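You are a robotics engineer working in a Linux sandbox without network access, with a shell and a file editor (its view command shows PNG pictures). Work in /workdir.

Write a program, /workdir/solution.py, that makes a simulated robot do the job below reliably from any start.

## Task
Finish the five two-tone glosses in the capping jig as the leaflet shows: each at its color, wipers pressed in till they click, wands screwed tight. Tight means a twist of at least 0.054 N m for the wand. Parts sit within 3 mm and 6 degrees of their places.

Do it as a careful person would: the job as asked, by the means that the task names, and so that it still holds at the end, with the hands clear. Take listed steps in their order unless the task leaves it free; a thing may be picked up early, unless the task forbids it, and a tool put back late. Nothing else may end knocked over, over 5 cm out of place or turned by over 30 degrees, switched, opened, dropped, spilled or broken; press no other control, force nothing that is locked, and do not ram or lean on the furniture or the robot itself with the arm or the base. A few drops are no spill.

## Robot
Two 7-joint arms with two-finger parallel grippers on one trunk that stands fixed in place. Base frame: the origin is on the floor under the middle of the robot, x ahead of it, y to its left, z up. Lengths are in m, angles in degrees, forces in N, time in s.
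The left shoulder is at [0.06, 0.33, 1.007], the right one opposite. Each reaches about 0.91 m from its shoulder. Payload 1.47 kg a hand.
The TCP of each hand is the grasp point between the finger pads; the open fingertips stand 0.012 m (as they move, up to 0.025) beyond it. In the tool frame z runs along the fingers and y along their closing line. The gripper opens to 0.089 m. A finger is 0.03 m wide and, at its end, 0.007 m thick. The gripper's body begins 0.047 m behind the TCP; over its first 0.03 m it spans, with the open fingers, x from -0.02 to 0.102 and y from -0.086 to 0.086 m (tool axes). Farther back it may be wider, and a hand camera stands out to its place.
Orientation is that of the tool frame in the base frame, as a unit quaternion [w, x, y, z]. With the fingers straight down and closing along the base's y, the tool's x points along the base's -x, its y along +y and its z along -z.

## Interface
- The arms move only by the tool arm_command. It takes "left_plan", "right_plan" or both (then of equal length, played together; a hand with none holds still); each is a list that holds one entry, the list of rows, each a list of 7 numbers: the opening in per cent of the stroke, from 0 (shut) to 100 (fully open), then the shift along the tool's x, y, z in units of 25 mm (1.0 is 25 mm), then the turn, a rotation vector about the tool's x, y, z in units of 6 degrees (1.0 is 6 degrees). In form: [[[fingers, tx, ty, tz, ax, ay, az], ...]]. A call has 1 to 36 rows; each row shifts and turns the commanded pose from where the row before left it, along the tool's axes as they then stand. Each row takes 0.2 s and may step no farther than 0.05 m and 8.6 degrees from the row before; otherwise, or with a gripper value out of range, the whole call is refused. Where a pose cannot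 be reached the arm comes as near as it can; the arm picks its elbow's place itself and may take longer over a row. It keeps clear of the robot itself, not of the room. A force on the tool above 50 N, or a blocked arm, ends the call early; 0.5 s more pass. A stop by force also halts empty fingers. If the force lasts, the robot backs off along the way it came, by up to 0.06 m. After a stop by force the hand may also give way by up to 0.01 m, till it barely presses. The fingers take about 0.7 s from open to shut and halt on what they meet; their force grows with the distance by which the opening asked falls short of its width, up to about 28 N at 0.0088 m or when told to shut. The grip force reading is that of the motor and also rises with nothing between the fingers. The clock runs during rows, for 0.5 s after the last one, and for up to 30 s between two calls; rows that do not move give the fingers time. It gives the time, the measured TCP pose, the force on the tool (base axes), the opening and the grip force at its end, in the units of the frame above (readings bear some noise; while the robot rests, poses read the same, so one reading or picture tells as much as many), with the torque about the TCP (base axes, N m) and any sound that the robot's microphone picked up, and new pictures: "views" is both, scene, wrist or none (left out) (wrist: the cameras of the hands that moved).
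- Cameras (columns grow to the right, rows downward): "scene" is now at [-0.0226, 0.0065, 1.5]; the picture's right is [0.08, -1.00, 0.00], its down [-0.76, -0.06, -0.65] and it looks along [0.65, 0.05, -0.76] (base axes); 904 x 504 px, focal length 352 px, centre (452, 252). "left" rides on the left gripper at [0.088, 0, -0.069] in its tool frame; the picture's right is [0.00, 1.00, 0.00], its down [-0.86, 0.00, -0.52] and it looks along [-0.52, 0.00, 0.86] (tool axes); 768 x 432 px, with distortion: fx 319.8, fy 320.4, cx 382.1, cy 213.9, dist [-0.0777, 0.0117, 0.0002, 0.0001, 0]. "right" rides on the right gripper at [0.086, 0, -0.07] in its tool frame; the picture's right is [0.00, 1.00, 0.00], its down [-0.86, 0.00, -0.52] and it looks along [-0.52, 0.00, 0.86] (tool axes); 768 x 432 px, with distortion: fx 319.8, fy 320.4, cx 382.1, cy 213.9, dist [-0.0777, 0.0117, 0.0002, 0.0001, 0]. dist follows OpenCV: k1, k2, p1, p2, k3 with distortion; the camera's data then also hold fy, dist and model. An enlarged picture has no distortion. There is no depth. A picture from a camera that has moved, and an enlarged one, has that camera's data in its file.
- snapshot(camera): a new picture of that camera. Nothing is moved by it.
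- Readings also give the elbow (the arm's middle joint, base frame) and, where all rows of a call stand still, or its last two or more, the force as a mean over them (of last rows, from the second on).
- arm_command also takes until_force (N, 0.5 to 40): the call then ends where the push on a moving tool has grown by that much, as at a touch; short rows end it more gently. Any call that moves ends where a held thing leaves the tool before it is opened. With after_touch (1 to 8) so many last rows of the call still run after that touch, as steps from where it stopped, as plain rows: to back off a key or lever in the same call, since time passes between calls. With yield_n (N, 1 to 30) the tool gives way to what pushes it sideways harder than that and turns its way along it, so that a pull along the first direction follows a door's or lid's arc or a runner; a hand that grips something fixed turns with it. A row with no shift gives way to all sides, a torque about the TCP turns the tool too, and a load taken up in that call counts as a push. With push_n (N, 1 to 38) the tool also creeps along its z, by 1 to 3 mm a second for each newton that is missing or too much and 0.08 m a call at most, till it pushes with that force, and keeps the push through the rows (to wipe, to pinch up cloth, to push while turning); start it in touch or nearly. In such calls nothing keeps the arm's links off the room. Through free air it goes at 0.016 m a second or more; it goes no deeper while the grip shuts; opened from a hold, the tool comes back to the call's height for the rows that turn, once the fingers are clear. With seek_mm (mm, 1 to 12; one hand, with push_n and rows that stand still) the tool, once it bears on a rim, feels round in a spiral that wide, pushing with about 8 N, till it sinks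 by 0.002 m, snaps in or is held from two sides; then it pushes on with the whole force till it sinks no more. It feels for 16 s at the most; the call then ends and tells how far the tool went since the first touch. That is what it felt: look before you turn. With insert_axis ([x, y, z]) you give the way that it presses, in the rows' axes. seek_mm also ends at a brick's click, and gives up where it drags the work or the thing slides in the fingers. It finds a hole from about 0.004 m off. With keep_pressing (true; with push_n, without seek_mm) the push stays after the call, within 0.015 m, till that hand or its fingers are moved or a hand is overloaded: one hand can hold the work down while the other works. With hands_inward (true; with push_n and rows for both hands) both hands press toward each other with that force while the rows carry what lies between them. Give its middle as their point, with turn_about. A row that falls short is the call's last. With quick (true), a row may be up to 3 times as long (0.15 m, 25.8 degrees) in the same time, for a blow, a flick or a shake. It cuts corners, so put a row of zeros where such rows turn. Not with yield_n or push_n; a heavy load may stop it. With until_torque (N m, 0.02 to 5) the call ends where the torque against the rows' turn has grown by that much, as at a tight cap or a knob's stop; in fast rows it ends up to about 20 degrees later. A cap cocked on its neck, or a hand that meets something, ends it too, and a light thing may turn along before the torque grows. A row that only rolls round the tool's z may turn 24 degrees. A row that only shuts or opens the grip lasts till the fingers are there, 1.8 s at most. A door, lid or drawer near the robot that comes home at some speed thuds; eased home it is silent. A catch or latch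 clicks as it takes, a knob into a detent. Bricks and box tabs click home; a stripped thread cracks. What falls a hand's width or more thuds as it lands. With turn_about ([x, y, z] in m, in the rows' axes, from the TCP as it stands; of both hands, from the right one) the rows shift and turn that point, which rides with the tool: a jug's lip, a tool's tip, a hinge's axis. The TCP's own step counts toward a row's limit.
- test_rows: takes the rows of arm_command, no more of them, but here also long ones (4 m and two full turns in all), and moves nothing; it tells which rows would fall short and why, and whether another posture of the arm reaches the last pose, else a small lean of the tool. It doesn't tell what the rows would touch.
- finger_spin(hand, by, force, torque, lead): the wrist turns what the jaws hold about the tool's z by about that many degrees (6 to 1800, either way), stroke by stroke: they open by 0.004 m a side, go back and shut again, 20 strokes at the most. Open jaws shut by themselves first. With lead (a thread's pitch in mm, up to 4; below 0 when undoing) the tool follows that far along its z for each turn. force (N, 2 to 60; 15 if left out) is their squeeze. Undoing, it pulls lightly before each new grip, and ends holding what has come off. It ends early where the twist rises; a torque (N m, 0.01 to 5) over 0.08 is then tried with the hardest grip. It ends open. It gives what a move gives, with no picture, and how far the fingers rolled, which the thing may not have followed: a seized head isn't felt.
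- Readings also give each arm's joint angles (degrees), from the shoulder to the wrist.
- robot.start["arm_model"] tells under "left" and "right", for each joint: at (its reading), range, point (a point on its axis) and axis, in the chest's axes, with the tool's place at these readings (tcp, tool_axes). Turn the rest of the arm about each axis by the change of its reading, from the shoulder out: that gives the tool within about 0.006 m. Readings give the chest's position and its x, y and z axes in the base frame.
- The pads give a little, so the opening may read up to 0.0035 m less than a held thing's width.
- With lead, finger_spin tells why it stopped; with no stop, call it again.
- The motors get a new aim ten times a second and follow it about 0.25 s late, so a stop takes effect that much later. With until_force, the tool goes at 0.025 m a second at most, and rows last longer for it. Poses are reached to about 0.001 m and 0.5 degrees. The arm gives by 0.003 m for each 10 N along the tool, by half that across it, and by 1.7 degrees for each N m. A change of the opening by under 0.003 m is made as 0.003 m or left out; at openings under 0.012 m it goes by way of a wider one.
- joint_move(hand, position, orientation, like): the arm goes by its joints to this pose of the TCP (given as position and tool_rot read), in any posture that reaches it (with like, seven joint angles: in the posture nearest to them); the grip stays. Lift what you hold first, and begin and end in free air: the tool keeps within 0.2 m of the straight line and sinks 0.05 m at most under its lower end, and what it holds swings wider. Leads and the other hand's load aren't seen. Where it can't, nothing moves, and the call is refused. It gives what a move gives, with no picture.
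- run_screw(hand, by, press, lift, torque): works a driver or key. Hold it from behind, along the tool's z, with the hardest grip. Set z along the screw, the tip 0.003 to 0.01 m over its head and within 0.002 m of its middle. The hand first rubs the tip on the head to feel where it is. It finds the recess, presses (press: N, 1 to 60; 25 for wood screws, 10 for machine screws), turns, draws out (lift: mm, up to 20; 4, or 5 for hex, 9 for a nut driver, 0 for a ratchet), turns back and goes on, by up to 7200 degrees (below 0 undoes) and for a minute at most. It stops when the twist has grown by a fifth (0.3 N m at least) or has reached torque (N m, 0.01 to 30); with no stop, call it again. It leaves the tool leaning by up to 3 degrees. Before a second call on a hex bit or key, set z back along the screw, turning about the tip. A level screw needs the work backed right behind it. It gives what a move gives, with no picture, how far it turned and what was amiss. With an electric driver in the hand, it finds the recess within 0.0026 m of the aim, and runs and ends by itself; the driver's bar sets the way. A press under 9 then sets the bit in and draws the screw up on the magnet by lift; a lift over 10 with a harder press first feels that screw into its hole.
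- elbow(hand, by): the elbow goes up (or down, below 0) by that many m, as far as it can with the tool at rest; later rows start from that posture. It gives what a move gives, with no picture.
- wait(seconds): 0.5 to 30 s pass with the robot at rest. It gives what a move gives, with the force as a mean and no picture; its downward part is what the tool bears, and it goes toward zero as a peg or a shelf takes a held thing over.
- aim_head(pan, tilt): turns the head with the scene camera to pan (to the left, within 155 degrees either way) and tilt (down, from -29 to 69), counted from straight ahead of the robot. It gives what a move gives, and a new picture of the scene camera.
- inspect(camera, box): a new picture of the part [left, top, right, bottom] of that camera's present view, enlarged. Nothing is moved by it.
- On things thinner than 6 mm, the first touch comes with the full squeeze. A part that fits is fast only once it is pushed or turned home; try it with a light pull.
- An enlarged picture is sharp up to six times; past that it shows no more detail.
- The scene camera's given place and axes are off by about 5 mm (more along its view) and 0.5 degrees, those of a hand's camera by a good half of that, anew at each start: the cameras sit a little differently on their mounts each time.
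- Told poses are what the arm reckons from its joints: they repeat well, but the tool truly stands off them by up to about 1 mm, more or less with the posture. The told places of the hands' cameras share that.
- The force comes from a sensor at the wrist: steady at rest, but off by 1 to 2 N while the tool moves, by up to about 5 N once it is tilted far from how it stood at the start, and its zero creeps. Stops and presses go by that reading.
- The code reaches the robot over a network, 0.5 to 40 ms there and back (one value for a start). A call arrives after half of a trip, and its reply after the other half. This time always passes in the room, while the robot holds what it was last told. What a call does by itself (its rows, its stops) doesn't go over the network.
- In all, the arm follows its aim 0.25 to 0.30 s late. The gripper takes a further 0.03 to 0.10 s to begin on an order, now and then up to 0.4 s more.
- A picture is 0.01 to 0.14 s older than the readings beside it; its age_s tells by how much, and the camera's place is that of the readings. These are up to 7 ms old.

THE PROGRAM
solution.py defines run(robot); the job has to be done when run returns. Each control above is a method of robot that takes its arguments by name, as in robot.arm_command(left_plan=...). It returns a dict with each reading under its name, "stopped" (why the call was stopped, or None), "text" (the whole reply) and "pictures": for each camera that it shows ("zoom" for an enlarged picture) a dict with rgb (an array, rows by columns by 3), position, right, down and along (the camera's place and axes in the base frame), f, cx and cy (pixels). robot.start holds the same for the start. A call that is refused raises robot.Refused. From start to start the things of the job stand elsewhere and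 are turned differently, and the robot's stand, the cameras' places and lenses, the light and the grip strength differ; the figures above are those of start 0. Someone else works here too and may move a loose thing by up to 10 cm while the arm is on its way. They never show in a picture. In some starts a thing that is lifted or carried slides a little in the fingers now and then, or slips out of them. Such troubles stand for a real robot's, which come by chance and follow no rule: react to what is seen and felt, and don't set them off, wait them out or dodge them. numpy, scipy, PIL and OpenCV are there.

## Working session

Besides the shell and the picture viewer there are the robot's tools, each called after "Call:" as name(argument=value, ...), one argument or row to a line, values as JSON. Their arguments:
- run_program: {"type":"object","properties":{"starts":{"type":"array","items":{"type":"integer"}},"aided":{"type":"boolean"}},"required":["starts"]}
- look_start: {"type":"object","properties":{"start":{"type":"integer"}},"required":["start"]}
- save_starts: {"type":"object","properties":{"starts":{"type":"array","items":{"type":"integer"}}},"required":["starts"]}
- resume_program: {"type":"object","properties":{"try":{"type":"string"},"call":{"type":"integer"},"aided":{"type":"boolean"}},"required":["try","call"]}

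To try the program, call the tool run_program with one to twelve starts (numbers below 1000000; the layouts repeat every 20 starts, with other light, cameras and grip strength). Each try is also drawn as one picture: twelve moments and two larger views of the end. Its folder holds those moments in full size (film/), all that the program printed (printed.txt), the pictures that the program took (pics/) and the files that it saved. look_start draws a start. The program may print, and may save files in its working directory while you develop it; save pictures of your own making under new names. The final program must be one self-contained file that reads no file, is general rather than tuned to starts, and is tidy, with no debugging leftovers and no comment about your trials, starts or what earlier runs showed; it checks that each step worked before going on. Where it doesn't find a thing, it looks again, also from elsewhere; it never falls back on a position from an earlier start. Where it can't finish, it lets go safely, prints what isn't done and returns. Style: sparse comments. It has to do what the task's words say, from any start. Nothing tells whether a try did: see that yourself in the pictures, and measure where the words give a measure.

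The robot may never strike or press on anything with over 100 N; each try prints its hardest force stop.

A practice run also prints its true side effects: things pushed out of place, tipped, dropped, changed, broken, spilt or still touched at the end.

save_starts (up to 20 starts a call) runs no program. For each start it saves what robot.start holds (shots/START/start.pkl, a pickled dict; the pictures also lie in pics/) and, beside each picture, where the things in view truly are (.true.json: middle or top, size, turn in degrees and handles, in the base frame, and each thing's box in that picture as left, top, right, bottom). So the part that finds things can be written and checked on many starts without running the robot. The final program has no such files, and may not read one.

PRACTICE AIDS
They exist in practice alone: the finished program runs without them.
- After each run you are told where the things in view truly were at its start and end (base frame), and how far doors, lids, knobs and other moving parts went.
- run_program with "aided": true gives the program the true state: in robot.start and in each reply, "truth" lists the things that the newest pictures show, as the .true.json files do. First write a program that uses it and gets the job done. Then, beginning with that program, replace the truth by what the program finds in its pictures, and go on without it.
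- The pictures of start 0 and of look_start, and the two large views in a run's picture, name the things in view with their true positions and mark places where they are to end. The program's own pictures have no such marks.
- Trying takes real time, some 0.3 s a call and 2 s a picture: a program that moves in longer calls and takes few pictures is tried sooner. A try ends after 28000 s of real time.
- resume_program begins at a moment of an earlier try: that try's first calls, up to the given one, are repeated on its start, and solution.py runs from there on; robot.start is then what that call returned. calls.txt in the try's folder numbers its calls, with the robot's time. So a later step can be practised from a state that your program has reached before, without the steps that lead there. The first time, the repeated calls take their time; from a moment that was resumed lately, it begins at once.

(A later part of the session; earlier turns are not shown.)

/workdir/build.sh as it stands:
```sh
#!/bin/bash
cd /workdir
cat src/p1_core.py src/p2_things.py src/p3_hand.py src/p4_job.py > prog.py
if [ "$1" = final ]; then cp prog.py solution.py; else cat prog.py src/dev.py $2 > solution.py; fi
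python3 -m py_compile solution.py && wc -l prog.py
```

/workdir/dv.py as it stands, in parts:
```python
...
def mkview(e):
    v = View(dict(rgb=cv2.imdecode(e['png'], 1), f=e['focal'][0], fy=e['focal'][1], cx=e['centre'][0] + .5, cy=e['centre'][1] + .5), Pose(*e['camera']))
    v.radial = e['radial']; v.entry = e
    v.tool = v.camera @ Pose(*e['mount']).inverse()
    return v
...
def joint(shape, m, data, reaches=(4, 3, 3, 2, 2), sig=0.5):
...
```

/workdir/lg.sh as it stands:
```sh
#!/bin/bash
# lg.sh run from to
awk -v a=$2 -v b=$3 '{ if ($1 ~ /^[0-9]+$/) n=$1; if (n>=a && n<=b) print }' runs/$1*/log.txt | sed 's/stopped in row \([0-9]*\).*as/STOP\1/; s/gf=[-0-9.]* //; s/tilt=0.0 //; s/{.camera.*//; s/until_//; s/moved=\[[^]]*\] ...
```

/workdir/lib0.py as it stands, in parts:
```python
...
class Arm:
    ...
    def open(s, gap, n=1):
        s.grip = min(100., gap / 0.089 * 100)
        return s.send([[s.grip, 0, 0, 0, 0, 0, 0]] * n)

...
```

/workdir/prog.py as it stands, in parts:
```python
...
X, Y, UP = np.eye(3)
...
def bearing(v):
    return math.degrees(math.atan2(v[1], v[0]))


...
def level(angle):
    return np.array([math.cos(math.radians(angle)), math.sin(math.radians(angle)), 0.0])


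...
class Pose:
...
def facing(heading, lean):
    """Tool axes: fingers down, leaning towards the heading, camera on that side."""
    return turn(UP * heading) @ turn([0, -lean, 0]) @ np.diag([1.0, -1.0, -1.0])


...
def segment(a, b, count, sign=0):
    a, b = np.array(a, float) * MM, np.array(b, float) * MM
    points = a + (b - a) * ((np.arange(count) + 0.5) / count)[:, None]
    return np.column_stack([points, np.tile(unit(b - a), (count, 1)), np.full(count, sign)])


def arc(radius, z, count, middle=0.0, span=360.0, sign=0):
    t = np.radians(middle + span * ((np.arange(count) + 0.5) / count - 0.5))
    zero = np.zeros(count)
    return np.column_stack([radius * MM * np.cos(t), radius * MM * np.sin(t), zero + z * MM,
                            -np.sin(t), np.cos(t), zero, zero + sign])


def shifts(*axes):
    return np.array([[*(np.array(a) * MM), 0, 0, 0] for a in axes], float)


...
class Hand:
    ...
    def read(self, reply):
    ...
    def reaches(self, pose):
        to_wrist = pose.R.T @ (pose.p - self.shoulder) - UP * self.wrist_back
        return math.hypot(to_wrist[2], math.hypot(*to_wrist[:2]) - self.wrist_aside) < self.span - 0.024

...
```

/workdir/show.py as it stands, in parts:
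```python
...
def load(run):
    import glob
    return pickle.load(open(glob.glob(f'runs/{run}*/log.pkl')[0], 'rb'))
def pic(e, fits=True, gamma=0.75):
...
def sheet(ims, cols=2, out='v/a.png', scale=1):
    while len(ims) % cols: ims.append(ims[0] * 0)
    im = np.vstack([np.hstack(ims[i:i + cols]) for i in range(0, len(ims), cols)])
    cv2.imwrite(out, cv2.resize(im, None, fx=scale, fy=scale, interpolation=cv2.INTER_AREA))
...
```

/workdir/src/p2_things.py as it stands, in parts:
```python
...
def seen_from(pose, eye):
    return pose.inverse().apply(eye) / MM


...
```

```bash
cd /workdir && ./lg.sh 015_start28 60 175 | grep -v "fit .*find_parts" | head -150; ls runs/015_start28/film
```

```text
 60 t=100 l insert/move n=2 p=[576.3 149.9 868.4] h=0.3 l=0.8 gap=24.0 F=[0.1, 0.2, -0.1] Tz=0.01 
 61 t=101 l insert/home_in/move n=2 p=[575.8 150.4 863.2] h=0.3 l=0.5 gap=24.0 F=[0.0, 0.3, 0.1] Tz=0.01 
 62 t=102 l insert/home_in/move n=2 p=[575.8 150. 859.3] h=0.3 l=0.5 gap=24.0 F=[0.0, 0.3, 0.0] Tz=0.0 
 63 t=105 l insert/move n=11 {'force': 4} p=[575.9 150. 832.4] h=0.3 l=0.5 gap=24.0 F=[0.0, 0.4, 0.9] Tz=0.01 STOP11 
 64 t=106 l insert/open_to n=1 p=[575.9 149.9 832.3] h=0.3 l=0.5 gap=31.3 F=[0.1, 0.3, 0.2] Tz=0.01 
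 65 t=109 l pick/travel/move n=15 p=[472.4 389.3 876.9] h=7.0 l=0.2 gap=31.3 F=[0.1, 0.2, 0.3] Tz=0.0 
 NEW glitter gloss barrel [0.575, 0.15, 0.805] yaw=-90.0 tilt=0
 66 inspect pick 
 fit pick/locate barrel p=[472. 389.5 834.7] yaw=7.4 share=0.88 err=[ 0. 0.5 -0.3] dyaw=0.4 truetilt=0
 HUE pick 46 1.14
 67 t=111 l pick/move n=2 p=[472.2 389.3 874.9] h=7.0 l=0.2 gap=31.3 F=[0.3, 0.2, 0.3] Tz=0.01 
 68 t=112 l pick/home_in/move n=3 p=[472.3 389.2 864. ] h=7.5 l=0.2 gap=31.3 F=[0.1, 0.3, 0.2] Tz=0.01 
 69 t=114 l pick/move n=9 {'force': 4} p=[472.2 389.7 826.2] h=7.5 l=0.2 gap=31.3 F=[0.1, 0.3, 0.1] Tz=0.01 
 70 t=115 l pick/open_to n=1 p=[472.2 389.7 826.2] h=7.5 l=0.3 gap=24.0 F=[0.0, 0.3, 0.3] Tz=0.01 
 71 t=117 l pick/move n=4 p=[472. 389.8 837.7] h=7.5 l=0.3 gap=24.0 F=[0.1, 0.3, -0.1] Tz=0.01 
 72 t=122 l insert/aim_at/travel/move n=22 p=[577. -48.9 867.4] h=0.3 l=0.5 gap=24.0 F=[0.0, 0.4, -0.1] Tz=0.0 
 NEW glitter gloss barrel [0.576, -0.049, 0.841] yaw=-90.0 tilt=0
 73 inspect insert/aim_at 
 fit insert/aim_at/fit_held barrel p=[576.5 -49. 875.9] yaw=0.2 tilt=0.3 share=0.82 err=[ 0.5 0. -1.1] dyaw=0.2 truetilt=0
 fit insert/aim_at/fit_held barrel p=[576.5 -49. 875.9] yaw=0.2 tilt=0.3 share=0.82 err=[ 0.5 0. -1.1] dyaw=0.2 truetilt=0
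 HELD barrel was=[-0.3 0. -8.5] change=[-0.3 -0. 0. ] turn=[0. 0.3 0. ]
 fit insert/aim_at/fit_jig jig p=[575.7 50.4 793.5] yaw=0.1 share=0.79 err=[ 0.7 0.4 -0.5] dyaw=0.1 truetilt=0
 74 t=123 l insert/move n=2 p=[576.7 -49.1 867.1] h=0.3 l=0.6 gap=24.0 F=[0.0, 0.5, -0.2] Tz=0.0 
 75 t=124 l insert/home_in/move n=2 p=[576. -49.5 862.8] h=0.3 l=1.0 gap=24.0 F=[0.1, 0.6, -0.2] Tz=0.01 
 76 t=125 l insert/home_in/move n=2 p=[576.4 -49.7 859.5] h=0.3 l=0.4 gap=24.0 F=[0.2, 0.2, -0.2] Tz=0.01 
 77 t=128 l insert/move n=11 {'force': 4} p=[575.9 -49.6 831.8] h=0.3 l=0.4 gap=24.0 F=[0.0, 0.4, 0.9] Tz=0.01 STOP11 
 78 t=129 l insert/open_to n=1 p=[575.9 -49.6 831.9] h=0.3 l=0.4 gap=31.3 F=[0.1, 0.2, 0.3] Tz=0.0 
 79 t=134 l pick/travel/move n=22 p=[496.3 434.2 877.4] h=-0.3 l=0.3 gap=31.3 F=[0.2, 0.2, 0.1] Tz=0.0 
 NEW glitter gloss barrel [0.575, -0.05, 0.805] yaw=-90.0 tilt=0
 80 inspect pick 
 fit pick/locate barrel p=[496.3 435.1 834.7] yaw=-0.4 share=0.88 err=[ 0.3 0.1 -0.3] dyaw=0.6 truetilt=0
 HUE pick 6 0.99
 81 t=135 l pick/move n=2 p=[496.9 434.9 874.8] h=-0.3 l=0.3 gap=31.3 F=[0.1, 0.1, 0.1] Tz=0.0 
 82 t=136 l pick/home_in/move n=3 p=[496.1 435.1 865.7] h=-0.2 l=0.1 gap=31.3 F=[-1.0, 0.1, 2.3] Tz=0.07 
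 83 t=138 l pick/move n=9 {'force': 4} p=[495.2 435.3 845.3] h=-0.2 l=0.3 gap=31.3 F=[0.0, 0.3, 0.1] Tz=0.0 STOP6 w 
 84 t=139 l pick/move n=3 p=[497.3 434.5 877.1] h=-0.7 l=0.3 gap=31.3 F=[0.1, 0.3, 0.2] Tz=0.0 
 85 t=140 l pick/survey/open_to n=1 p=[497.3 434.5 877. ] h=-0.7 l=0.3 gap=88.8 F=[0.1, 0.3, 0.2] Tz=0.0 
 86 t=144 l pick/survey/travel/move n=13 p=[ 565. 331.5 1060.9] h=-0.3 l=12.2 gap=88.8 F=[0.2, 0.5, 0.0] Tz=-0.01 
 87 inspect pick/survey 
 88 t=146 l pick/survey/open_to n=1 p=[ 565. 331.5 1061. ] h=-0.3 l=12.2 gap=30.5 F=[0.0, 0.5, 0.0] Tz=-0.01 
 89 t=149 l pick/travel/move n=11 p=[497.4 434.4 876.3] h=-0.6 l=0.4 gap=30.5 F=[0.1, 0.2, 0.1] Tz=0.0 
 90 inspect pick 
 fit pick/locate barrel p=[496.5 435. 834.7] yaw=-0.8 share=0.88 err=[ 0.5 -0. -0.3] dyaw=0.2 truetilt=0
 HUE pick 5 0.97
 91 t=150 l pick/move n=2 p=[498.2 435.4 874.6] h=-0.9 l=0.4 gap=30.5 F=[0.2, 0.3, 0.3] Tz=0.0 
 92 t=151 l pick/home_in/move n=2 p=[496.5 435. 864.4] h=-0.9 l=0.4 gap=30.5 F=[0.1, 0.3, 0.4] Tz=0.0 
 93 t=153 l pick/move n=9 {'force': 4} p=[496. 434.9 835.3] h=-0.8 l=0.3 gap=30.5 F=[0.0, 0.3, 0.4] Tz=0.0 STOP8 w 
 94 t=155 l pick/move n=4 p=[497.2 434.8 877.6] h=-0.3 l=0.4 gap=30.5 F=[0.2, 0.4, 0.3] Tz=0.0 
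 95 t=156 l pick/survey/open_to n=1 p=[497.4 434.8 877.8] h=-0.3 l=0.4 gap=88.3 F=[0.3, 0.4, 0.2] Tz=0.0 
 96 t=159 l pick/survey/travel/move n=13 p=[ 566. 330.2 1059.8] h=-0.1 l=11.8 gap=88.3 F=[0.2, 0.4, 0.1] Tz=0.0 
 97 inspect pick/survey 
 98 t=162 l pick/survey/open_to n=1 p=[ 566. 330.2 1059.9] h=-0.1 l=11.8 gap=31.3 F=[0.1, 0.5, 0.2] Tz=0.0 
 99 t=164 l pick/travel/move n=11 p=[497.4 435.1 877.1] h=-0.6 l=0.4 gap=31.3 F=[0.0, 0.6, 0.4] Tz=0.01 
 100 inspect pick 
 fit pick/locate barrel p=[496.5 435.1 834.7] yaw=-0.5 share=0.84 err=[ 0.5 0.1 -0.3] dyaw=0.5 truetilt=0
 HUE pick 6 0.98
 101 t=166 l pick/move n=2 p=[497.3 435.2 875.3] h=-0.6 l=0.4 gap=31.3 F=[0.2, 0.5, 0.2] Tz=0.0 
 102 t=167 l pick/home_in/move n=3 p=[497.4 434.9 864.6] h=-0.6 l=0.1 gap=31.3 F=[0.3, 0.5, 0.4] Tz=0.01 
 103 t=169 l pick/move n=9 {'force': 4} p=[495.8 435. 825.3] h=-0.5 l=0.3 gap=31.3 F=[-0.9, 0.3, 1.3] Tz=0.07 
 104 t=170 l pick/open_to n=1 p=[496.3 435.1 825.8] h=-0.5 l=0.2 gap=24.0 F=[-0.4, 0.4, 2.7] Tz=0.0 
 105 t=172 l pick/move n=4 p=[495.8 434.6 836.7] h=-0.5 l=0.3 gap=24.0 F=[0.4, 0.4, -0.5] Tz=0.0 
 106 t=176 l insert/aim_at/travel/move n=21 p=[574.8 50.8 866.9] h=0.1 l=0.4 gap=24.0 F=[0.2, 0.4, 0.3] Tz=0.01 
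 NEW glitter gloss barrel [0.575, 0.05, 0.841] yaw=-90.0 tilt=0
 107 inspect insert/aim_at 
 fit insert/aim_at/fit_held barrel p=[574.7 50.8 875.4] yaw=0.1 tilt=0.3 share=0.89 err=[-0.3 0.8 -0.6] dyaw=0.1 truetilt=0
 fit insert/aim_at/fit_held barrel p=[574.7 50.8 875.4] yaw=0.1 tilt=0.3 share=0.89 err=[-0.3 0.8 -0.6] dyaw=0.1 truetilt=0
 HELD barrel was=[ 0.2 0. -8.9] change=[-0.4 0. 0.4] turn=[-0. 0.3 0. ]
 fit insert/aim_at/fit_jig jig p=[575.5 50.5 793.4] yaw=0.1 share=0.71 err=[ 0.5 0.5 -0.6] dyaw=0.1 truetilt=0
 108 t=178 l insert/move n=2 p=[575. 50.8 867. ] h=0.1 l=0.7 gap=24.0 F=[0.2, 0.4, 0.1] Tz=0.0 
 109 t=179 l insert/home_in/move n=2 p=[574.4 50.2 862.6] h=0.5 l=0.6 gap=24.0 F=[0.3, 0.3, -0.2] Tz=0.01 
 110 t=180 l insert/home_in/move n=2 p=[576. 50.2 858.6] h=0.5 l=0.6 gap=24.0 F=[0.3, 0.5, 0.0] Tz=0.01 
 111 t=182 l insert/move n=11 {'force': 4} p=[575.6 50.2 831.8] h=0.5 l=0.6 gap=24.0 F=[0.3, 0.6, 0.6] Tz=0.01 STOP11 
 112 t=183 l insert/open_to n=1 p=[575.5 50.2 831.7] h=0.5 l=0.6 gap=31.3 F=[0.3, 0.5, 0.3] Tz=0.01 
 113 t=188 l use/park/travel/move n=20 p=[ 360.2 360.2 1079.2] h=-0.2 l=0.2 gap=31.3 F=[0.4, 0.2, 0.2] Tz=0.0 
 114 t=192 r calibrate/stand_at/travel/move n=20 p=[482.7 51.2 849. ] h=0.5 l=30.9 gap=88.8 F=[-0.1, -0.2, 0.0] Tz=0.01 
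 115 t=194 r calibrate/calibrate n=6 p=[482.9 51.1 849.1] h=0.5 l=30.9 gap=88.8 F=[0.0, -0.2, 0.0] Tz=0.01 
 NEW glitter gloss barrel [0.575, 0.05, 0.805] yaw=-90.0 tilt=0
 116 inspect calibrate/calibrate 
 117 inspect calibrate/calibrate 
 118 t=196 r calibrate/calibrate n=6 p=[482.9 51.1 849.1] h=0.5 l=30.9 gap=50.0 F=[0.0, -0.3, 0.2] Tz=0.02 
 119 inspect calibrate/calibrate 
 120 t=199 r calibrate/calibrate n=6 p=[482.9 51.1 849.1] h=0.5 l=30.9 gap=20.0 F=[0.0, -0.2, -0.1] Tz=0.01 
 121 inspect calibrate/calibrate 
 fit calibrate/calibrate <lambda> p=[-3.4 -2.7 3.1] yaw=0.1 tilt=0.4 share=0.99 
 122 inspect 
 fit fit_jig jig p=[575. 50.7 793.6] yaw=0.1 share=0.71 err=[-0. 0.7 -0.4] dyaw=0.1 truetilt=0
 123 t=201 r pick/survey/open_to n=1 p=[482.9 51. 849.1] h=0.5 l=30.9 gap=88.8 F=[0.1, -0.2, 0.0] Tz=0.0 
 124 t=205 r pick/survey/travel/move n=16 p=[ 516.2 -249.9 959. ] h=0.2 l=11.8 gap=88.8 F=[-0.1, 0.1, -0.2] Tz=-0.01 
 NEW wand tray [0.514, -0.245, 0.787] yaw=-107.0 tilt=0
 125 inspect pick/survey 
 126 t=206 r pick/survey/open_to n=1 p=[ 516.4 -249.8 959.1] h=0.2 l=11.8 gap=26.5 F=[-0.1, 0.1, -0.1] Tz=-0.01 
 127 t=209 r pick/travel/move n=10 p=[ 494.9 -144.5 830.2] h=23.0 l=19.9 gap=26.5 F=[0.0, 0.1, -0.3] Tz=0.0 
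 128 inspect pick 
 fit pick/locate wiper p=[ 497.6 -143.3 779.6] yaw=-0.0 share=0.91 err=[ 0.6 0.7 -0.4] dyaw=17.0 truetilt=0
 129 t=210 r pick/move n=2 p=[ 495.9 -145.2 828.3] h=23.0 l=19.9 gap=26.5 F=[-0.1, 0.0, 0.0] Tz=-0.01 
 130 t=211 r pick/home_in/move n=2 p=[ 494.5 -144.7 818.2] h=23.4 l=20.0 gap=26.5 F=[-0.1, 0.0, 0.0] Tz=-0.01 
 131 t=213 r pick/move n=6 {'force': 4} p=[ 495. -143.5 797.5] h=23.4 l=20.0 gap=26.5 F=[-0.2, 0.0, 0.0] Tz=-0.01 
 132 t=214 r pick/open_to n=1 p=[ 494.9 -143.2 797.5] h=22.9 l=20.0 gap=17.3 F=[-0.3, 0.8, 0.1] Tz=0.0 
 133 t=215 r pick/move n=4 p=[ 495. -144.2 809.3] h=22.9 l=20.0 gap=17.3 F=[0.1, -0.2, -0.1] Tz=0.0 
 134 t=219 r insert/aim_at/travel/move n=16 p=[559.4 136.7 886.9] h=42.8 l=20.2 gap=17.3 F=[0.0, 0.1, 0.0] Tz=-0.01 
 NEW wiper [0.562, 0.137, 0.863] yaw=-88.0 tilt=5
 135 inspect insert/aim_at 
 fit insert/aim_at/fit_held wiper p=[561.2 138.3 869.8] yaw=43.0 tilt=0.1 share=0.52 err=[-0.8 1.3 -2.2] dyaw=41.0 truetilt=5
 fit insert/aim_at/fit_held wiper p=[561.3 138.3 869.8] yaw=43.0 tilt=1.8 share=0.51 err=[-0.7 1.3 -2.2] dyaw=41.0 truetilt=5
 HELD wiper was=[-3.8 0. 17.6] change=[ 0.1 0. -0.7] turn=[-0. -0.1 0. ]
 fit insert/aim_at/locate neck p=[574.5 150.9 840.6] yaw=0.1 share=0.71 err=[-0.5 0.9 -0.4] dyaw=0.1 truetilt=0
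 136 t=220 r insert/move n=2 p=[572.6 149.8 886.2] h=42.8 l=20.2 gap=17.3 F=[0.1, 0.1, -0.3] Tz=-0.01 
 137 t=221 r insert/home_in/move n=2 p=[572.3 148.8 881.2] h=42.6 l=20.2 gap=17.3 F=[-0.1, 0.2, -0.1] Tz=-0.01 
 138 t=222 r insert/home_in/move n=2 p=[572.6 149.4 876.1] h=42.6 l=20.2 gap=17.3 F=[0.0, 0.1, -0.2] Tz=-0.01 
 139 t=224 r insert/move n=5 {'force': 4} p=[572.6 149.8 866.6] h=42.9 l=20.2 gap=17.3 F=[-0.4, -0.2, 2.5] Tz=-0.01 
 140 t=225 r insert/open_to n=1 p=[572.5 149.8 865.4] h=42.9 l=19.6 gap=26.7 F=[0.2, -0.1, 0.0] Tz=0.0 
 141 t=226 r press/move n=3 p=[573.2 149.8 890.4] h=42.9 l=19.6 gap=26.7 F=[0.0, -0.1, -0.2] Tz=-0.01 
 142 t=227 r press/open_to n=1 p=[572.8 149.7 890.1] h=42.9 l=19.6 gap=9.7 F=[-0.1, 0.0, -0.2] Tz=-0.01 
 143 t=228 r press/move n=3 p=[580.3 156. 884.6] h=43.4 l=4.7 gap=9.7 F=[0.3, 0.2, -0.2] Tz=-0.01 
 144 t=230 r press/move n=8 {'force': 3} p=[580.7 156.8 870.1] h=43.4 l=4.7 gap=9.7 F=[-0.1, 0.0, 0.7] Tz=-0.01 STOP8 
 145 t=235 r press/move n=34 {'force': 23} p=[581.1 157.5 869. ] h=43.4 l=5.1 gap=9.7 F=[-0.8, -0.6, 2.1] Tz=-0.02 STOP23 HEARD snap 
 146 t=236 r press/move n=3 p=[579.6 155.3 888. ] h=43.4 l=4.9 gap=9.7 F=[-0.1, -0.2, -0.2] Tz=-0.02 
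 147 t=238 r pick/open_to n=1 p=[579.6 155.3 888.1] h=42.9 l=4.9 gap=26.7 F=[0.1, 0.0, -0.1] Tz=-0.02 
 148 t=242 r pick/travel/move n=17 p=[ 481.3 -188.3 830.9] h=18.9 l=19.9 gap=26.7 F=[0.2, -0.1, 0.0] Tz=-0.01 
 NEW wiper [0.575, 0.15, 0.835] yaw=-91.0 tilt=0
 149 inspect pick 
 fit pick/locate wiper p=[ 484.5 -187.6 779.6] yaw=-0.0 share=0.91 err=[ 0.5 0.4 -0.4] dyaw=17.0 truetilt=0
 150 t=243 r pick/move n=2 p=[ 482.1 -189.1 829.2] h=18.9 l=19.9 gap=26.7 F=[0.3, 0.0, 0.2] Tz=0.0 
 151 t=244 r pick/home_in/move n=3 p=[ 481.8 -189. 818.4] h=18.0 l=19.8 gap=26.7 F=[0.1, 0.0, 0.2] Tz=-0.01 
 152 t=246 r pick/move n=6 {'force': 4} p=[ 481.4 -188.6 798. ] h=18.3 l=19.9 gap=26.7 F=[0.1, -0.2, 0.1] Tz=0.01 
 153 t=247 r pick/open_to n=1 p=[ 481.4 -188.7 798. ] h=18.7 l=19.9 gap=17.3 F=[0.1, -0.1, 0.0] Tz=0.0 
 154 t=248 r pick/move n=4 p=[ 481.3 -188.4 810.1] h=18.7 l=19.9 gap=17.3 F=[0.0, -0.3, 0.0] Tz=0.01 
 155 t=252 r insert/aim_at/travel/move n=16 p=[558.1 86.9 886.4] h=40.1 l=19.7 gap=17.3 F=[0.0, 0.1, -0.1] Tz=-0.01 
 NEW wiper [0.561, 0.088, 0.861] yaw=-86.0 tilt=1
 156 inspect insert/aim_at 
 fit insert/aim_at/fit_held wiper p=[560.1 88.5 867.7] yaw=39.8 tilt=0.8 share=0.81 err=[-0.9 0.5 -1.3] dyaw=35.8 truetilt=1
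 fit insert/aim_at/fit_held wiper p=[560.1 88.5 867.6] yaw=39.8 tilt=1.5 share=0.80 err=[-0.9 0.5 -1.4] dyaw=35.8 truetilt=1
 HELD wiper was=[-3.1 0. 18.4] change=[-0.7 -0. 0.1] turn=[-0. -0.6 0. ]
 fit insert/aim_at/locate neck p=[574.9 101.1 840.6] yaw=0.1 share=0.61 err=[-0.1 1.1 -0.4] dyaw=0.1 truetilt=0
 157 t=254 r insert/move n=2 p=[572.4 98.8 886.3] h=40.1 l=20.3 gap=17.3 F=[-0.1, -0.2, -0.1] Tz=0.0 
 158 t=255 r insert/home_in/move n=2 p=[572.7 98.9 883.1] h=40.1 l=20.3 gap=17.3 F=[-0.1, 0.1, -0.2] Tz=-0.01 
 159 t=256 r insert/home_in/move n=2 p=[572.9 99.5 878.5] h=40.1 l=20.8 gap=17.3 F=[-0.1, 0.0, -0.1] Tz=0.0 
 160 t=257 r insert/move n=6 {'force': 4} p=[572.9 99.5 866.1] h=39.9 l=20.9 gap=17.3 F=[-0.1, -0.5, 1.0] Tz=-0.01 
 161 t=258 r insert/open_to n=1 p=[572.5 99.5 865.7] h=39.9 l=20.8 gap=26.7 F=[0.0, 0.0, -0.1] Tz=0.0 
 162 t=259 r press/move n=3 p=[572.2 99.7 890.7] h=39.9 l=20.8 gap=26.7 F=[0.0, -0.1, 0.0] Tz=0.0 
 163 t=260 r press/open_to n=1 p=[572.2 99.7 890.8] h=39.9 l=20.9 gap=10.0 F=[0.0, -0.1, 0.0] Tz=0.0 
 164 t=262 r press/move n=4 p=[578.2 104.3 883.5] h=40.0 l=3.3 gap=10.0 F=[-0.1, 0.0, -0.1] Tz=-0.01 
 165 t=264 r press/move n=8 {'force': 3} p=[578.4 104.4 869.5] h=40.0 l=3.3 gap=10.0 F=[0.0, 0.2, 0.8] Tz=-0.01 STOP7 
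 166 t=268 r press/move n=34 {'force': 23} p=[578.5 105. 868.4] h=40.0 l=3.4 gap=10.0 F=[-0.3, 0.0, 1.7] Tz=-0.01 STOP21 HEARD snap 
 167 t=270 r press/move n=3 p=[578.1 104. 888.8] h=40.0 l=3.0 gap=10.0 F=[-0.3, 0.1, 0.1] Tz=-0.01 
 168 t=271 r pick/open_to n=1 p=[578.3 103.6 888.5] h=39.9 l=2.7 gap=26.7 F=[-0.1, 0.1, -0.2] Tz=-0.01 
 169 t=274 r pick/travel/move n=17 p=[ 467.6 -232.1 831.1] h=13.4 l=19.8 gap=26.7 F=[-0.1, -0.3, 0.0] Tz=0.01 
 NEW wiper [0.575, 0.1, 0.835] yaw=-83.0 tilt=0
 170 inspect pick 
 fit pick/locate wiper p=[ 471.2 -231.6 779.6] yaw=-0.0 share=0.91 err=[ 0.2 0.4 -0.4] dyaw=17.0 truetilt=0
00_0s.png
01_43s.png
02_67s.png
03_106s.png
04_151s.png
05_193s.png
06_276s.png
07_342s.png
08_475s.png
09_659s.png
10_732s.png
11_813s.png
```

View /workdir/runs/015_start28/film.png

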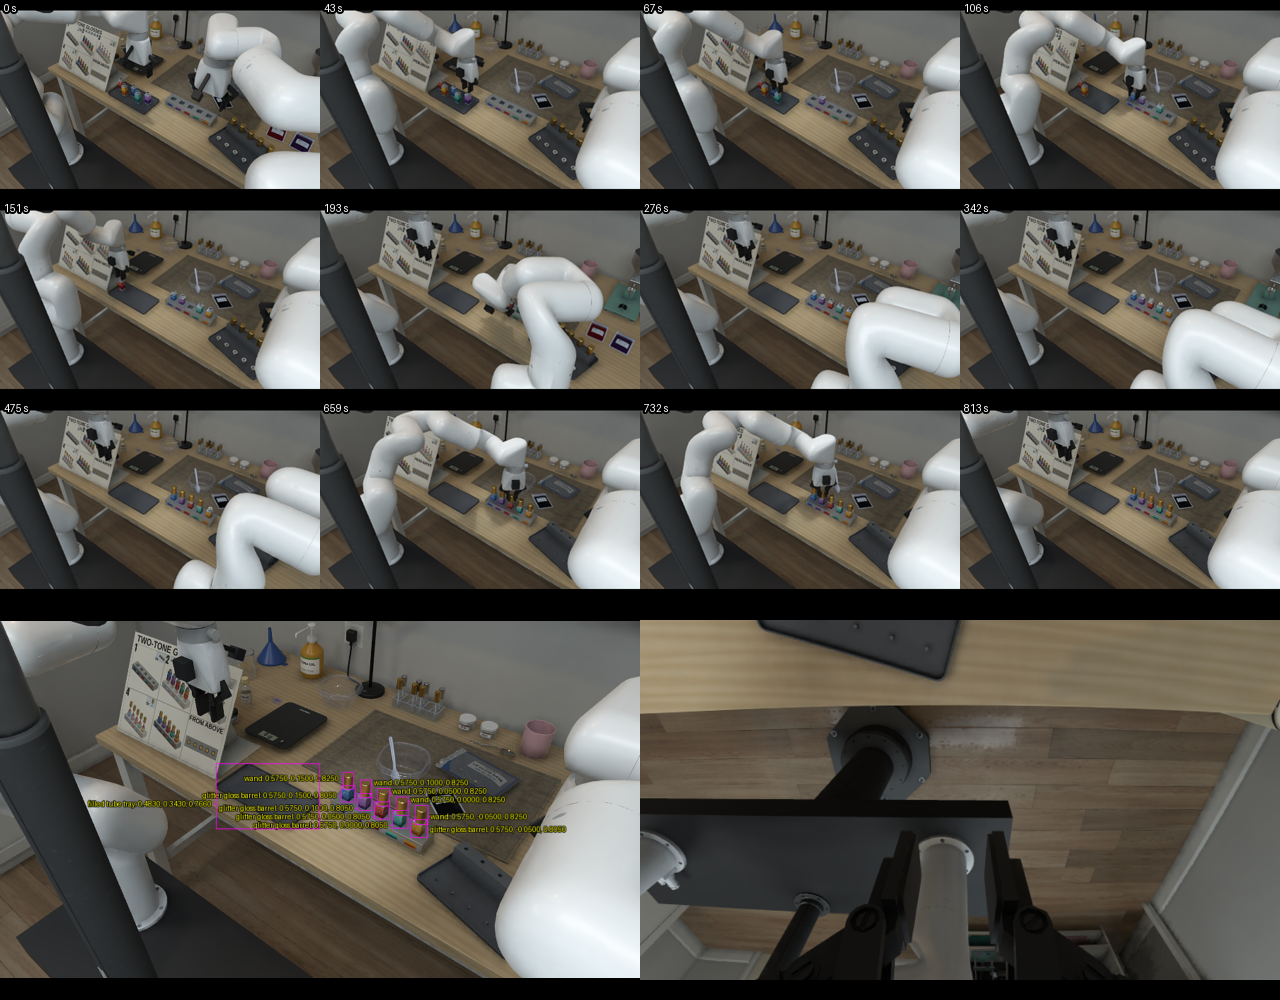

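```bash
cd /workdir && cat > t_sh.py <<'E'
import re,glob,sys,collections,numpy as np
np.set_printoptions(precision=2,suppress=True,linewidth=200)
D=collections.defaultdict(list)
for f in sum((glob.glob(f'runs/{p}*/log.txt') for p in sys.argv[1:]),[]):
    for l in open(f):
        m=re.match(r'\s+fit (\S+) (\S+) p=.*share=([\d.]+) moved=\[([^\]]*)\](?: err=\[([^\]]*)\])?',l)
        if m:
            e=[float(x) for x in m[5].split()] if m[5] else [np.nan]*3
            D[('/'.join(m[1].split('/')[-2:]),m[2])].append([float(m[3])]+e)
for k,v in sorted(D.items()):
    v=np.array(v); ok=np.abs(v[:,1:]).max(1)<8
    print(k,len(v),'share pct',np.percentile(v[:,0],[0,2,10,50,100]), 'err',v[ok,1:].mean(0) if ok.any() else '',v[ok,1:].std(0) if ok.any() else '')
E
python3 t_sh.py 014 015
cat > t_reach.py <<'E'
from prog import *
import pickle
class R: pass
r=R(); r.start=pickle.load(open('shots/19/start.pkl','rb'))
h=Hand(r,'left'); print(h.span,h.wrist_back,h.wrist_aside,h.shoulder)
for p in ([.711,.378],[.699,.439],[.643,.484],[.564,.532],[.74,.4]):
  for lean in (0,-8,-12):
    print(p,lean,[z for z in (.826,.85,.88,.92,.96) if h.reaches(Pose(facing(-88,lean),[*p,z]))])
E
python3 t_reach.py
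```

```text
('aim_at/fit_held', 'barrel_outline') 152 share pct [0.19 0.61 0.73 0.83 0.93] err [-0.39 -0.05 -1.03] [0.61 0.4  0.66]
('aim_at/fit_held', 'wand_outline') 116 share pct [0.69 0.75 0.91 0.98 1.  ] err [ 0.31  0.51 -0.2 ] [0.47 0.55 0.61]
('aim_at/fit_held', 'wiper_outline') 138 share pct [0.16 0.23 0.52 0.76 0.9 ] err [-0.14  0.13 -1.64] [0.78 0.6  1.28]
('aim_at/fit_jig', 'jig_outline') 76 share pct [0.56 0.58 0.62 0.76 0.92] err [ 0.38 -0.29 -0.44] [0.62 0.3  0.59]
('aim_at/locate', 'flange_outline') 58 share pct [0.69 0.72 0.78 0.86 1.  ] err [0.45 0.66 0.05] [0.49 0.41 0.55]
('aim_at/locate', 'neck_outline') 69 share pct [0.48 0.54 0.58 0.68 0.86] err [0.38 0.33 0.05] [0.46 0.51 0.55]
('calibrate/calibrate', '<lambda>') 24 share pct [0.98 0.98 0.99 0.99 0.99] err  
('find_jig/fit_jig', 'jig_outline') 12 share pct [0.91 0.93 0.98 1.   1.  ] err [-0.25 -0.18 -1.05] [1.48 2.56 2.6 ]
('find_parts/locate', 'barrel_outline') 62 share pct [0.66 0.66 0.7  0.79 0.9 ] err [ 0.22 -0.42 -0.44] [0.8  0.61 0.67]
('find_parts/locate', 'wand_outline') 115 share pct [0.51 0.53 0.73 0.94 1.  ] err [ 0.48  0.33 -0.1 ] [0.52 0.48 0.58]
('find_parts/locate', 'wiper_outline') 68 share pct [0.51 0.53 0.6  0.7  0.9 ] err [0.76 0.31 0.03] [0.72 0.45 0.55]
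('fit_jig', 'jig_outline') 12 share pct [0.61 0.61 0.63 0.67 0.71] err [0.2  0.19 0.03] [0.24 0.4  0.55]
('pick/locate', 'barrel_outline') 62 share pct [0.77 0.81 0.83 0.86 0.91] err [ 0.19 -0.14 -0.44] [0.67 0.49 0.67]
('pick/locate', 'wand_outline') 67 share pct [0.2  0.52 0.88 0.96 1.  ] err [0.47 0.33 0.01] [0.39 0.51 0.55]
('pick/locate', 'wiper_outline') 60 share pct [0.8  0.8  0.8  0.88 0.99] err [0.44 0.23 0.03] [0.38 0.58 0.55]
('read_jig/fit_jig', 'jig_outline') 12 share pct [0.96 0.96 0.97 0.98 0.99] err [ 0.23 -0.28 -0.44] [0.42 0.43 0.68]
('tighten/locate', 'wand_outline') 55 share pct [0.55 0.57 0.74 0.92 1.  ] err [0.63 0.01 0.07] [0.5  0.7  0.56]
0.6488329895323189 0.2468 0.07594715267868835 [0.06   0.3299 1.0069]
[0.711, 0.378] 0 [0.826, 0.85, 0.88, 0.92, 0.96]
[0.711, 0.378] -8 [0.826, 0.85, 0.88, 0.92, 0.96]
[0.711, 0.378] -12 [0.826, 0.85, 0.88, 0.92, 0.96]
[0.699, 0.439] 0 [0.826, 0.85, 0.88, 0.92, 0.96]
[0.699, 0.439] -8 [0.826, 0.85, 0.88, 0.92, 0.96]
[0.699, 0.439] -12 [0.826, 0.85, 0.88, 0.92, 0.96]
[0.643, 0.484] 0 [0.826, 0.85, 0.88, 0.92, 0.96]
[0.643, 0.484] -8 [0.826, 0.85, 0.88, 0.92, 0.96]
[0.643, 0.484] -12 [0.826, 0.85, 0.88, 0.92, 0.96]
[0.564, 0.532] 0 [0.826, 0.85, 0.88, 0.92, 0.96]
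[0.564, 0.532] -8 [0.826, 0.85, 0.88, 0.92, 0.96]
[0.564, 0.532] -12 [0.826, 0.85, 0.88, 0.92, 0.96]
[0.74, 0.4] 0 [0.826, 0.85, 0.88]
[0.74, 0.4] -8 [0.826, 0.85, 0.88]
[0.74, 0.4] -12 [0.826, 0.85, 0.88]
```

```bash
cd /workdir && grep -n "fit pick/locate wand" runs/01[45]*/log.txt | awk '{for(i=1;i<=NF;i++) if ($i ~ /^share=/) {s=substr($i,7); if (s<0.8) print}}' | cut -c1-230; echo; grep -n "fit_held barrel" runs/01[45]*/log.txt | awk '{for(i=1;i<=NF;i++) if ($i ~ /^share=/) {s=substr($i,7); if (s<0.66) print}}' | cut -c1-250;  grep -n "tighten/locate" runs/01[45]*/log.txt | awk '{for(i=1;i<=NF;i++) if ($i ~ /^share=/) {s=substr($i,7); if (s<0.75) print}}' | cut -c1-250; cat show.py
```

```text
runs/014_start13/log.txt:298:       fit pick/locate wand_outline p=[ 716.9 -164.9  851. ] yaw=0.0 tilt=0.0 share=0.20 moved=[-0.1 -0.   0. ] err=[-0.1  0.1  1. ] dyaw=-3.0 truetilt=0
runs/014_start13/log.txt:329:       fit pick/locate wand_outline p=[ 719.9 -210.6  851. ] yaw=0.0 tilt=0.0 share=0.79 moved=[ 0.6 -0.1  0. ] err=[0.9 0.4 1. ] dyaw=-3.0 truetilt=0
runs/015_start21/log.txt:378:       fit pick/locate wand_outline p=[ 582.7 -122.1  849.5] yaw=0.0 tilt=0.0 share=0.39 moved=[-0.1 -0.1  0. ] err=[-0.3 -0.1 -0.5] dyaw=-8.0 truetilt=0

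runs/014_start13/log.txt:109:       fit insert/aim_at/fit_held barrel_outline p=[726.4 -50.4 874.6] yaw=0.3 tilt=0.3 share=0.65 moved=[ 0.4  0.  -0.5] err=[ 0.4 -0.4 -1.4] dyaw=0.3 truetilt=0
runs/014_start13/log.txt:110:       fit insert/aim_at/fit_held barrel_outline p=[726.4 -50.4 874.6] yaw=0.3 tilt=0.3 share=0.65 moved=[0.2 0.  1.6] err=[ 0.4 -0.4 -1.4] dyaw=0.3 truetilt=0
runs/015_start20/log.txt:172:       fit insert/aim_at/fit_held barrel_outline p=[625.2  50.9 877.9] yaw=0.1 tilt=0.1 share=0.23 moved=[-1.5 -0.   0.6] err=[-0.8 -0.1  9.9] dyaw=0.1 truetilt=1
runs/015_start25/log.txt:72:       fit insert/aim_at/fit_held barrel_outline p=[ 577.  -100.   880.2] yaw=-0.2 tilt=0.1 share=0.19 moved=[ 2.  -0.1  2.9] err=[ 2.  -1.  13.2] dyaw=-0.2 truetilt=3
runs/015_start33/log.txt:127:       fit insert/aim_at/fit_held barrel_outline p=[726.5 -50.2 877.2] yaw=0.1 tilt=0.3 share=0.60 moved=[-0.   0.  -0.2] err=[ 0.5 -0.2  0.2] dyaw=0.1 truetilt=0
runs/015_start33/log.txt:128:       fit insert/aim_at/fit_held barrel_outline p=[726.5 -50.2 877.2] yaw=0.1 tilt=0.3 share=0.61 moved=[0.2 0.  1. ] err=[ 0.5 -0.2  0.2] dyaw=0.1 truetilt=0
runs/014_start7/log.txt:524:       fit tighten/locate wand_outline p=[525.2  -0.6 870.9] yaw=0.0 tilt=0.0 share=0.73 moved=[-0.1  0.3  0. ] err=[ 0.2 -0.6 -0.1] dyaw=-42.0 truetilt=0
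runs/015_start21/log.txt:608:       fit tighten/locate wand_outline p=[626.1 150.4 870.5] yaw=-0.0 tilt=0.0 share=0.70 moved=[-0.1  0.1  0. ] err=[ 1.1  0.4 -0.5] dyaw=-32.0 truetilt=0
runs/015_start29/log.txt:486:       fit tighten/locate wand_outline p=[625.1  49.1 871.4] yaw=-0.2 tilt=0.0 share=0.61 moved=[-0.1 -0.1  0. ] err=[ 0.1 -0.9  0.4] dyaw=-35.2 truetilt=0
runs/015_start29/log.txt:527:       fit tighten/locate wand_outline p=[624.8  98.7 871.4] yaw=-0.2 tilt=0.0 share=0.55 moved=[-0.  -0.1  0. ] err=[-0.2 -1.3  0.4] dyaw=-33.2 truetilt=0
runs/015_start29/log.txt:566:       fit tighten/locate wand_outline p=[624.8 149.2 871.4] yaw=-0.2 tilt=0.0 share=0.57 moved=[-0.2 -0.   0. ] err=[-0.2 -0.8  0.4] dyaw=-31.2 truetilt=0
runs/015_start29/log.txt:604:       fit tighten/locate wand_outline p=[625.3 198.4 871.4] yaw=-0.2 tilt=0.0 share=0.65 moved=[ 0.2 -0.3  0. ] err=[ 0.3 -1.6  0.4] dyaw=-30.2 truetilt=0
import sys, pickle, cv2, numpy as np
def load(run):
    import glob
    return pickle.load(open(glob.glob(f'runs/{run}*/log.pkl')[0], 'rb'))
def pic(e, fits=True, gamma=0.75):
    im = cv2.imdecode(e['png'], 1)[:, :, ::-1]
    im = (255 * (im / 255.) ** gamma).astype(np.uint8).copy()
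    if fits:
        for f in e['fits']:
            if f['share'] < 0.5 and len(e['fits']) > 4: continue
            for u, v in f['uv']:
                if abs(u) < 3000 and abs(v) < 3000: cv2.circle(im, (int(round(u)), int(round(v))), 1, (0, 0, 255), -1)
    im = cv2.resize(im, (768, 432))
    cv2.putText(im, f"{e['n']} {e['where']} " + ' '.join(f"{f['share']:.2f}" for f in e['fits'][:6]), (5, 18), 0, 0.55, (0, 255, 255), 1)
    return im
def sheet(ims, cols=2, out='v/a.png', scale=1):
    while len(ims) % cols: ims.append(ims[0] * 0)
    im = np.vstack([np.hstack(ims[i:i + cols]) for i in range(0, len(ims), cols)])
    cv2.imwrite(out, cv2.resize(im, None, fx=scale, fy=scale, interpolation=cv2.INTER_AREA))
if __name__ == '__main__':
    L = load(sys.argv[1]); args = [a for a in sys.argv[2:] if a != 'raw']
    E = [e for e in L if any(str(e['n']) == a or (not a.isdigit() and a in e['where']) for a in args)]
    n = len(E); cols = 2 if n <= 6 else 3 if n <= 12 else 4
    sheet([pic(e, 'raw' not in sys.argv) for e in E], cols, scale={2: 1, 3: .8, 4: .62}[cols])
```

```bash
cd /workdir && sed -n 296,299p runs/014_start13/log.txt | cut -c1-200; sed -n 376,379p runs/015_start21/log.txt | cut -c1-200; sed -n 524,528p runs/015_start29/log.txt | cut -c1-200; python3 - <<'E'
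import show,re
def n_at(run,line):
    L=open(f'runs/{run}/log.txt').read().split('\n')
    return int(L[line-2].split()[0])
ims=[]
for run,line in (('014_start13',298),('015_start21',378),('015_start29',527),('014_start13',329)):
    n=n_at(run,line); e=[e for e in show.load(run) if e['n']==n][0]; ims.append(show.pic(e))
show.sheet(ims)
E
```

```text
 222 t=359 r pick/travel/move n=8  p=[ 711.3 -166.7  890.6] h=14.2 l=36.0 gap=31.6 gf=0.2 F=[0.1, 0.6, -0.3] Tz=-0.05   
 223 inspect pick {'camera': 'right', 'box': [282, 223, 485, 337]}
       fit pick/locate wand_outline p=[ 716.9 -164.9  851. ] yaw=0.0 tilt=0.0 share=0.20 moved=[-0.1 -0.   0. ] err=[-0.1  0.1  1. ] dyaw=-3.0 truetilt=0
 224 t=360 r pick/survey/open_to n=1  p=[ 711.4 -166.7  890.7] h=14.2 l=36.0 gap=88.8 gf=0.1 F=[0.0, 0.9, -0.3] Tz=-0.07   
 250 t=386 r pick/travel/move n=8  p=[ 580.  -122.8  890.8] h=21.8 l=24.1 gap=31.5 gf=0.0 F=[0.7, 0.3, 0.3] Tz=-0.01   
 251 inspect pick {'camera': 'right', 'box': [259, 193, 504, 330]}
       fit pick/locate wand_outline p=[ 582.7 -122.1  849.5] yaw=0.0 tilt=0.0 share=0.39 moved=[-0.1 -0.1  0. ] err=[-0.3 -0.1 -0.5] dyaw=-8.0 truetilt=0
 252 t=388 r pick/survey/open_to n=1  p=[ 580.  -122.8  890.7] h=21.8 l=24.1 gap=88.9 gf=0.1 F=[0.6, 0.2, 0.2] Tz=-0.01   
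 374 t=621 l tighten/travel/move n=11  p=[625.3  99.5 912.4] h=-22.1 l=0.2 gap=31.5 gf=0.0 F=[0.1, -0.4, 0.5] Tz=0.0   
       NEW wand [0.625, 0.05, 0.825] yaw=123.0 tilt=0
 375 inspect tighten {'camera': 'left', 'box': [241, 140, 527, 301]}
       fit tighten/locate wand_outline p=[624.8  98.7 871.4] yaw=-0.2 tilt=0.0 share=0.55 moved=[-0.  -0.1  0. ] err=[-0.2 -1.3  0.4] dyaw=-33.2 truetilt=0
 376 t=624 l tighten/move n=10  p=[625.3  98.6 911.5] h=47.6 l=0.2 gap=31.5 gf=0.0 F=[0.1, -0.4, 0.4] Tz=0.0   
```

View /workdir/v/a.png

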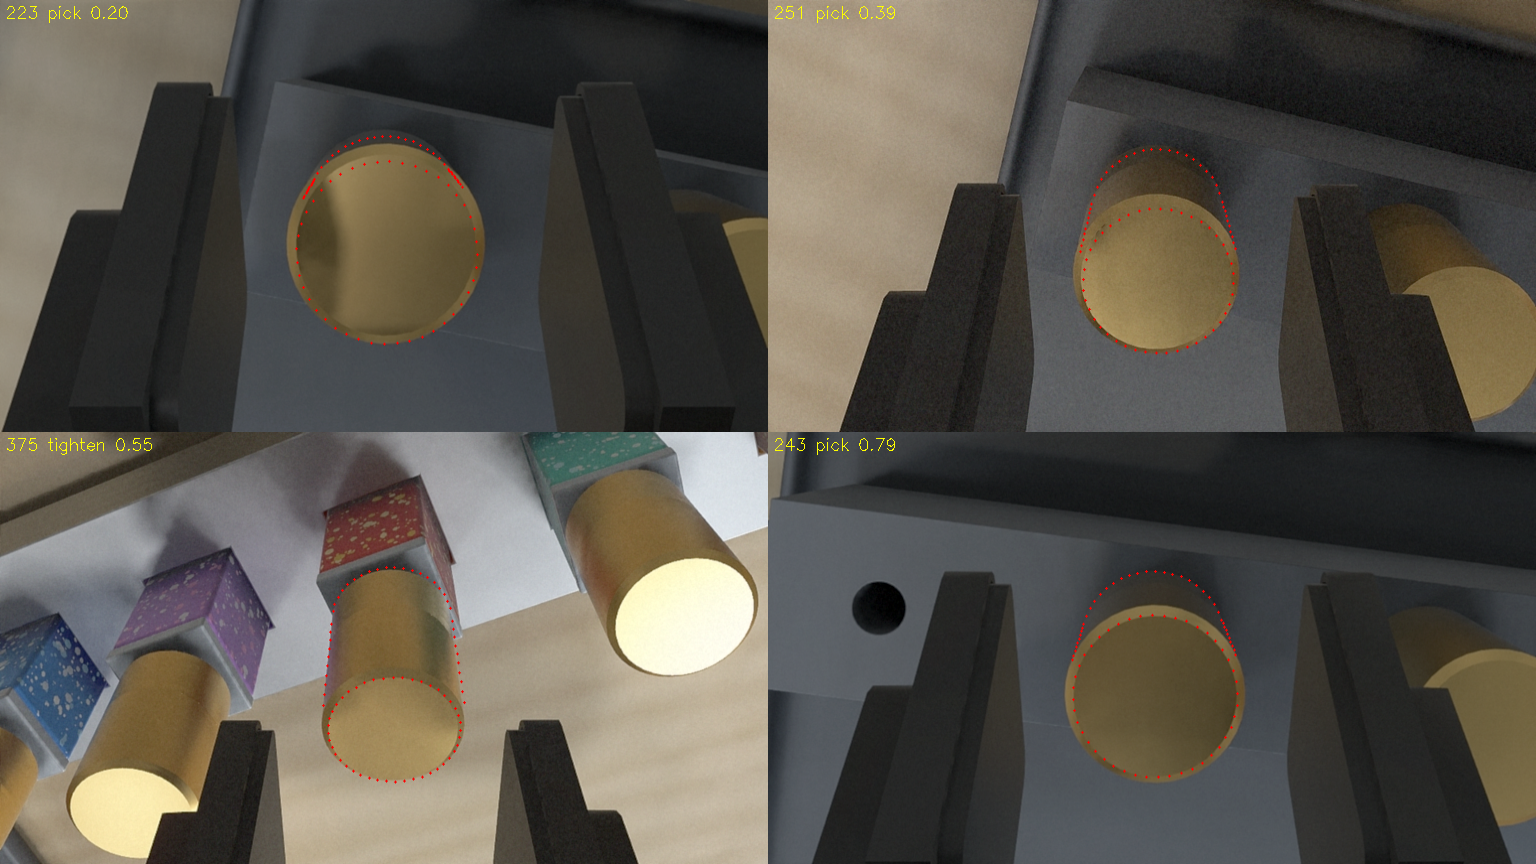

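```bash
cd /workdir && cat > mkset.py <<'E'
import glob,pickle,sys
out=[]
for p in sys.argv[1:]:
  for f in sorted(glob.glob(f'runs/{p}*/log.pkl')):
    for e in pickle.load(open(f,'rb')):
        e['run']=f.split('/')[1]
        if e['fits']: out.append(e)
pickle.dump(out,open('allviews.pkl','wb')); print(len(out))
E
python3 mkset.py 014 015
cat > t_wand.py <<'E'
from dv import *
import pickle,sys,collections
from multiprocessing import Pool
D=[e for e in pickle.load(open('allviews.pkl','rb')) if e['fits'][0]['shape']=='wand_outline' and e['where'].split('/')[-1] in('pick','tighten')]
def shape(m,pose,eye):
    eye = seen_from(pose, eye)
    half = math.degrees(math.acos(min(1.0, m[0] / math.hypot(*eye[:2]))))
    flanks = [m[0] * level(bearing(eye) + side * half) for side in (-1, 1)]
    below = [arc(m[0], -m[3], 20, bearing(eye), 2 * half)] + [segment(f - UP * 4, f - UP * 34, 10) for f in flanks]
    top=np.vstack([arc(m[1],0,36),arc(m[0],-m[2],36)])
    return np.vstack([top, *below]) if half > 30 else top
data=[[mkview(e),Pose(e['fits'][0]['R'],e['fits'][0]['p']),shifts(X,Y,UP)] for e in D if e['fits'][0]['share']>.85][::2]
print(len(D),len(data))
joint(shape,[11.95,10.85,1.1,36.2],data,reaches=(5,4,3,3,2,2))
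E
./build.sh dev; python3 t_wand.py; nproc
```

```text
633
902 prog.py
122 52
m [11.94 10.8   1.31 36.21] share 0.93
support [0.63, 0.79, 0.64, 0.61]
2
```

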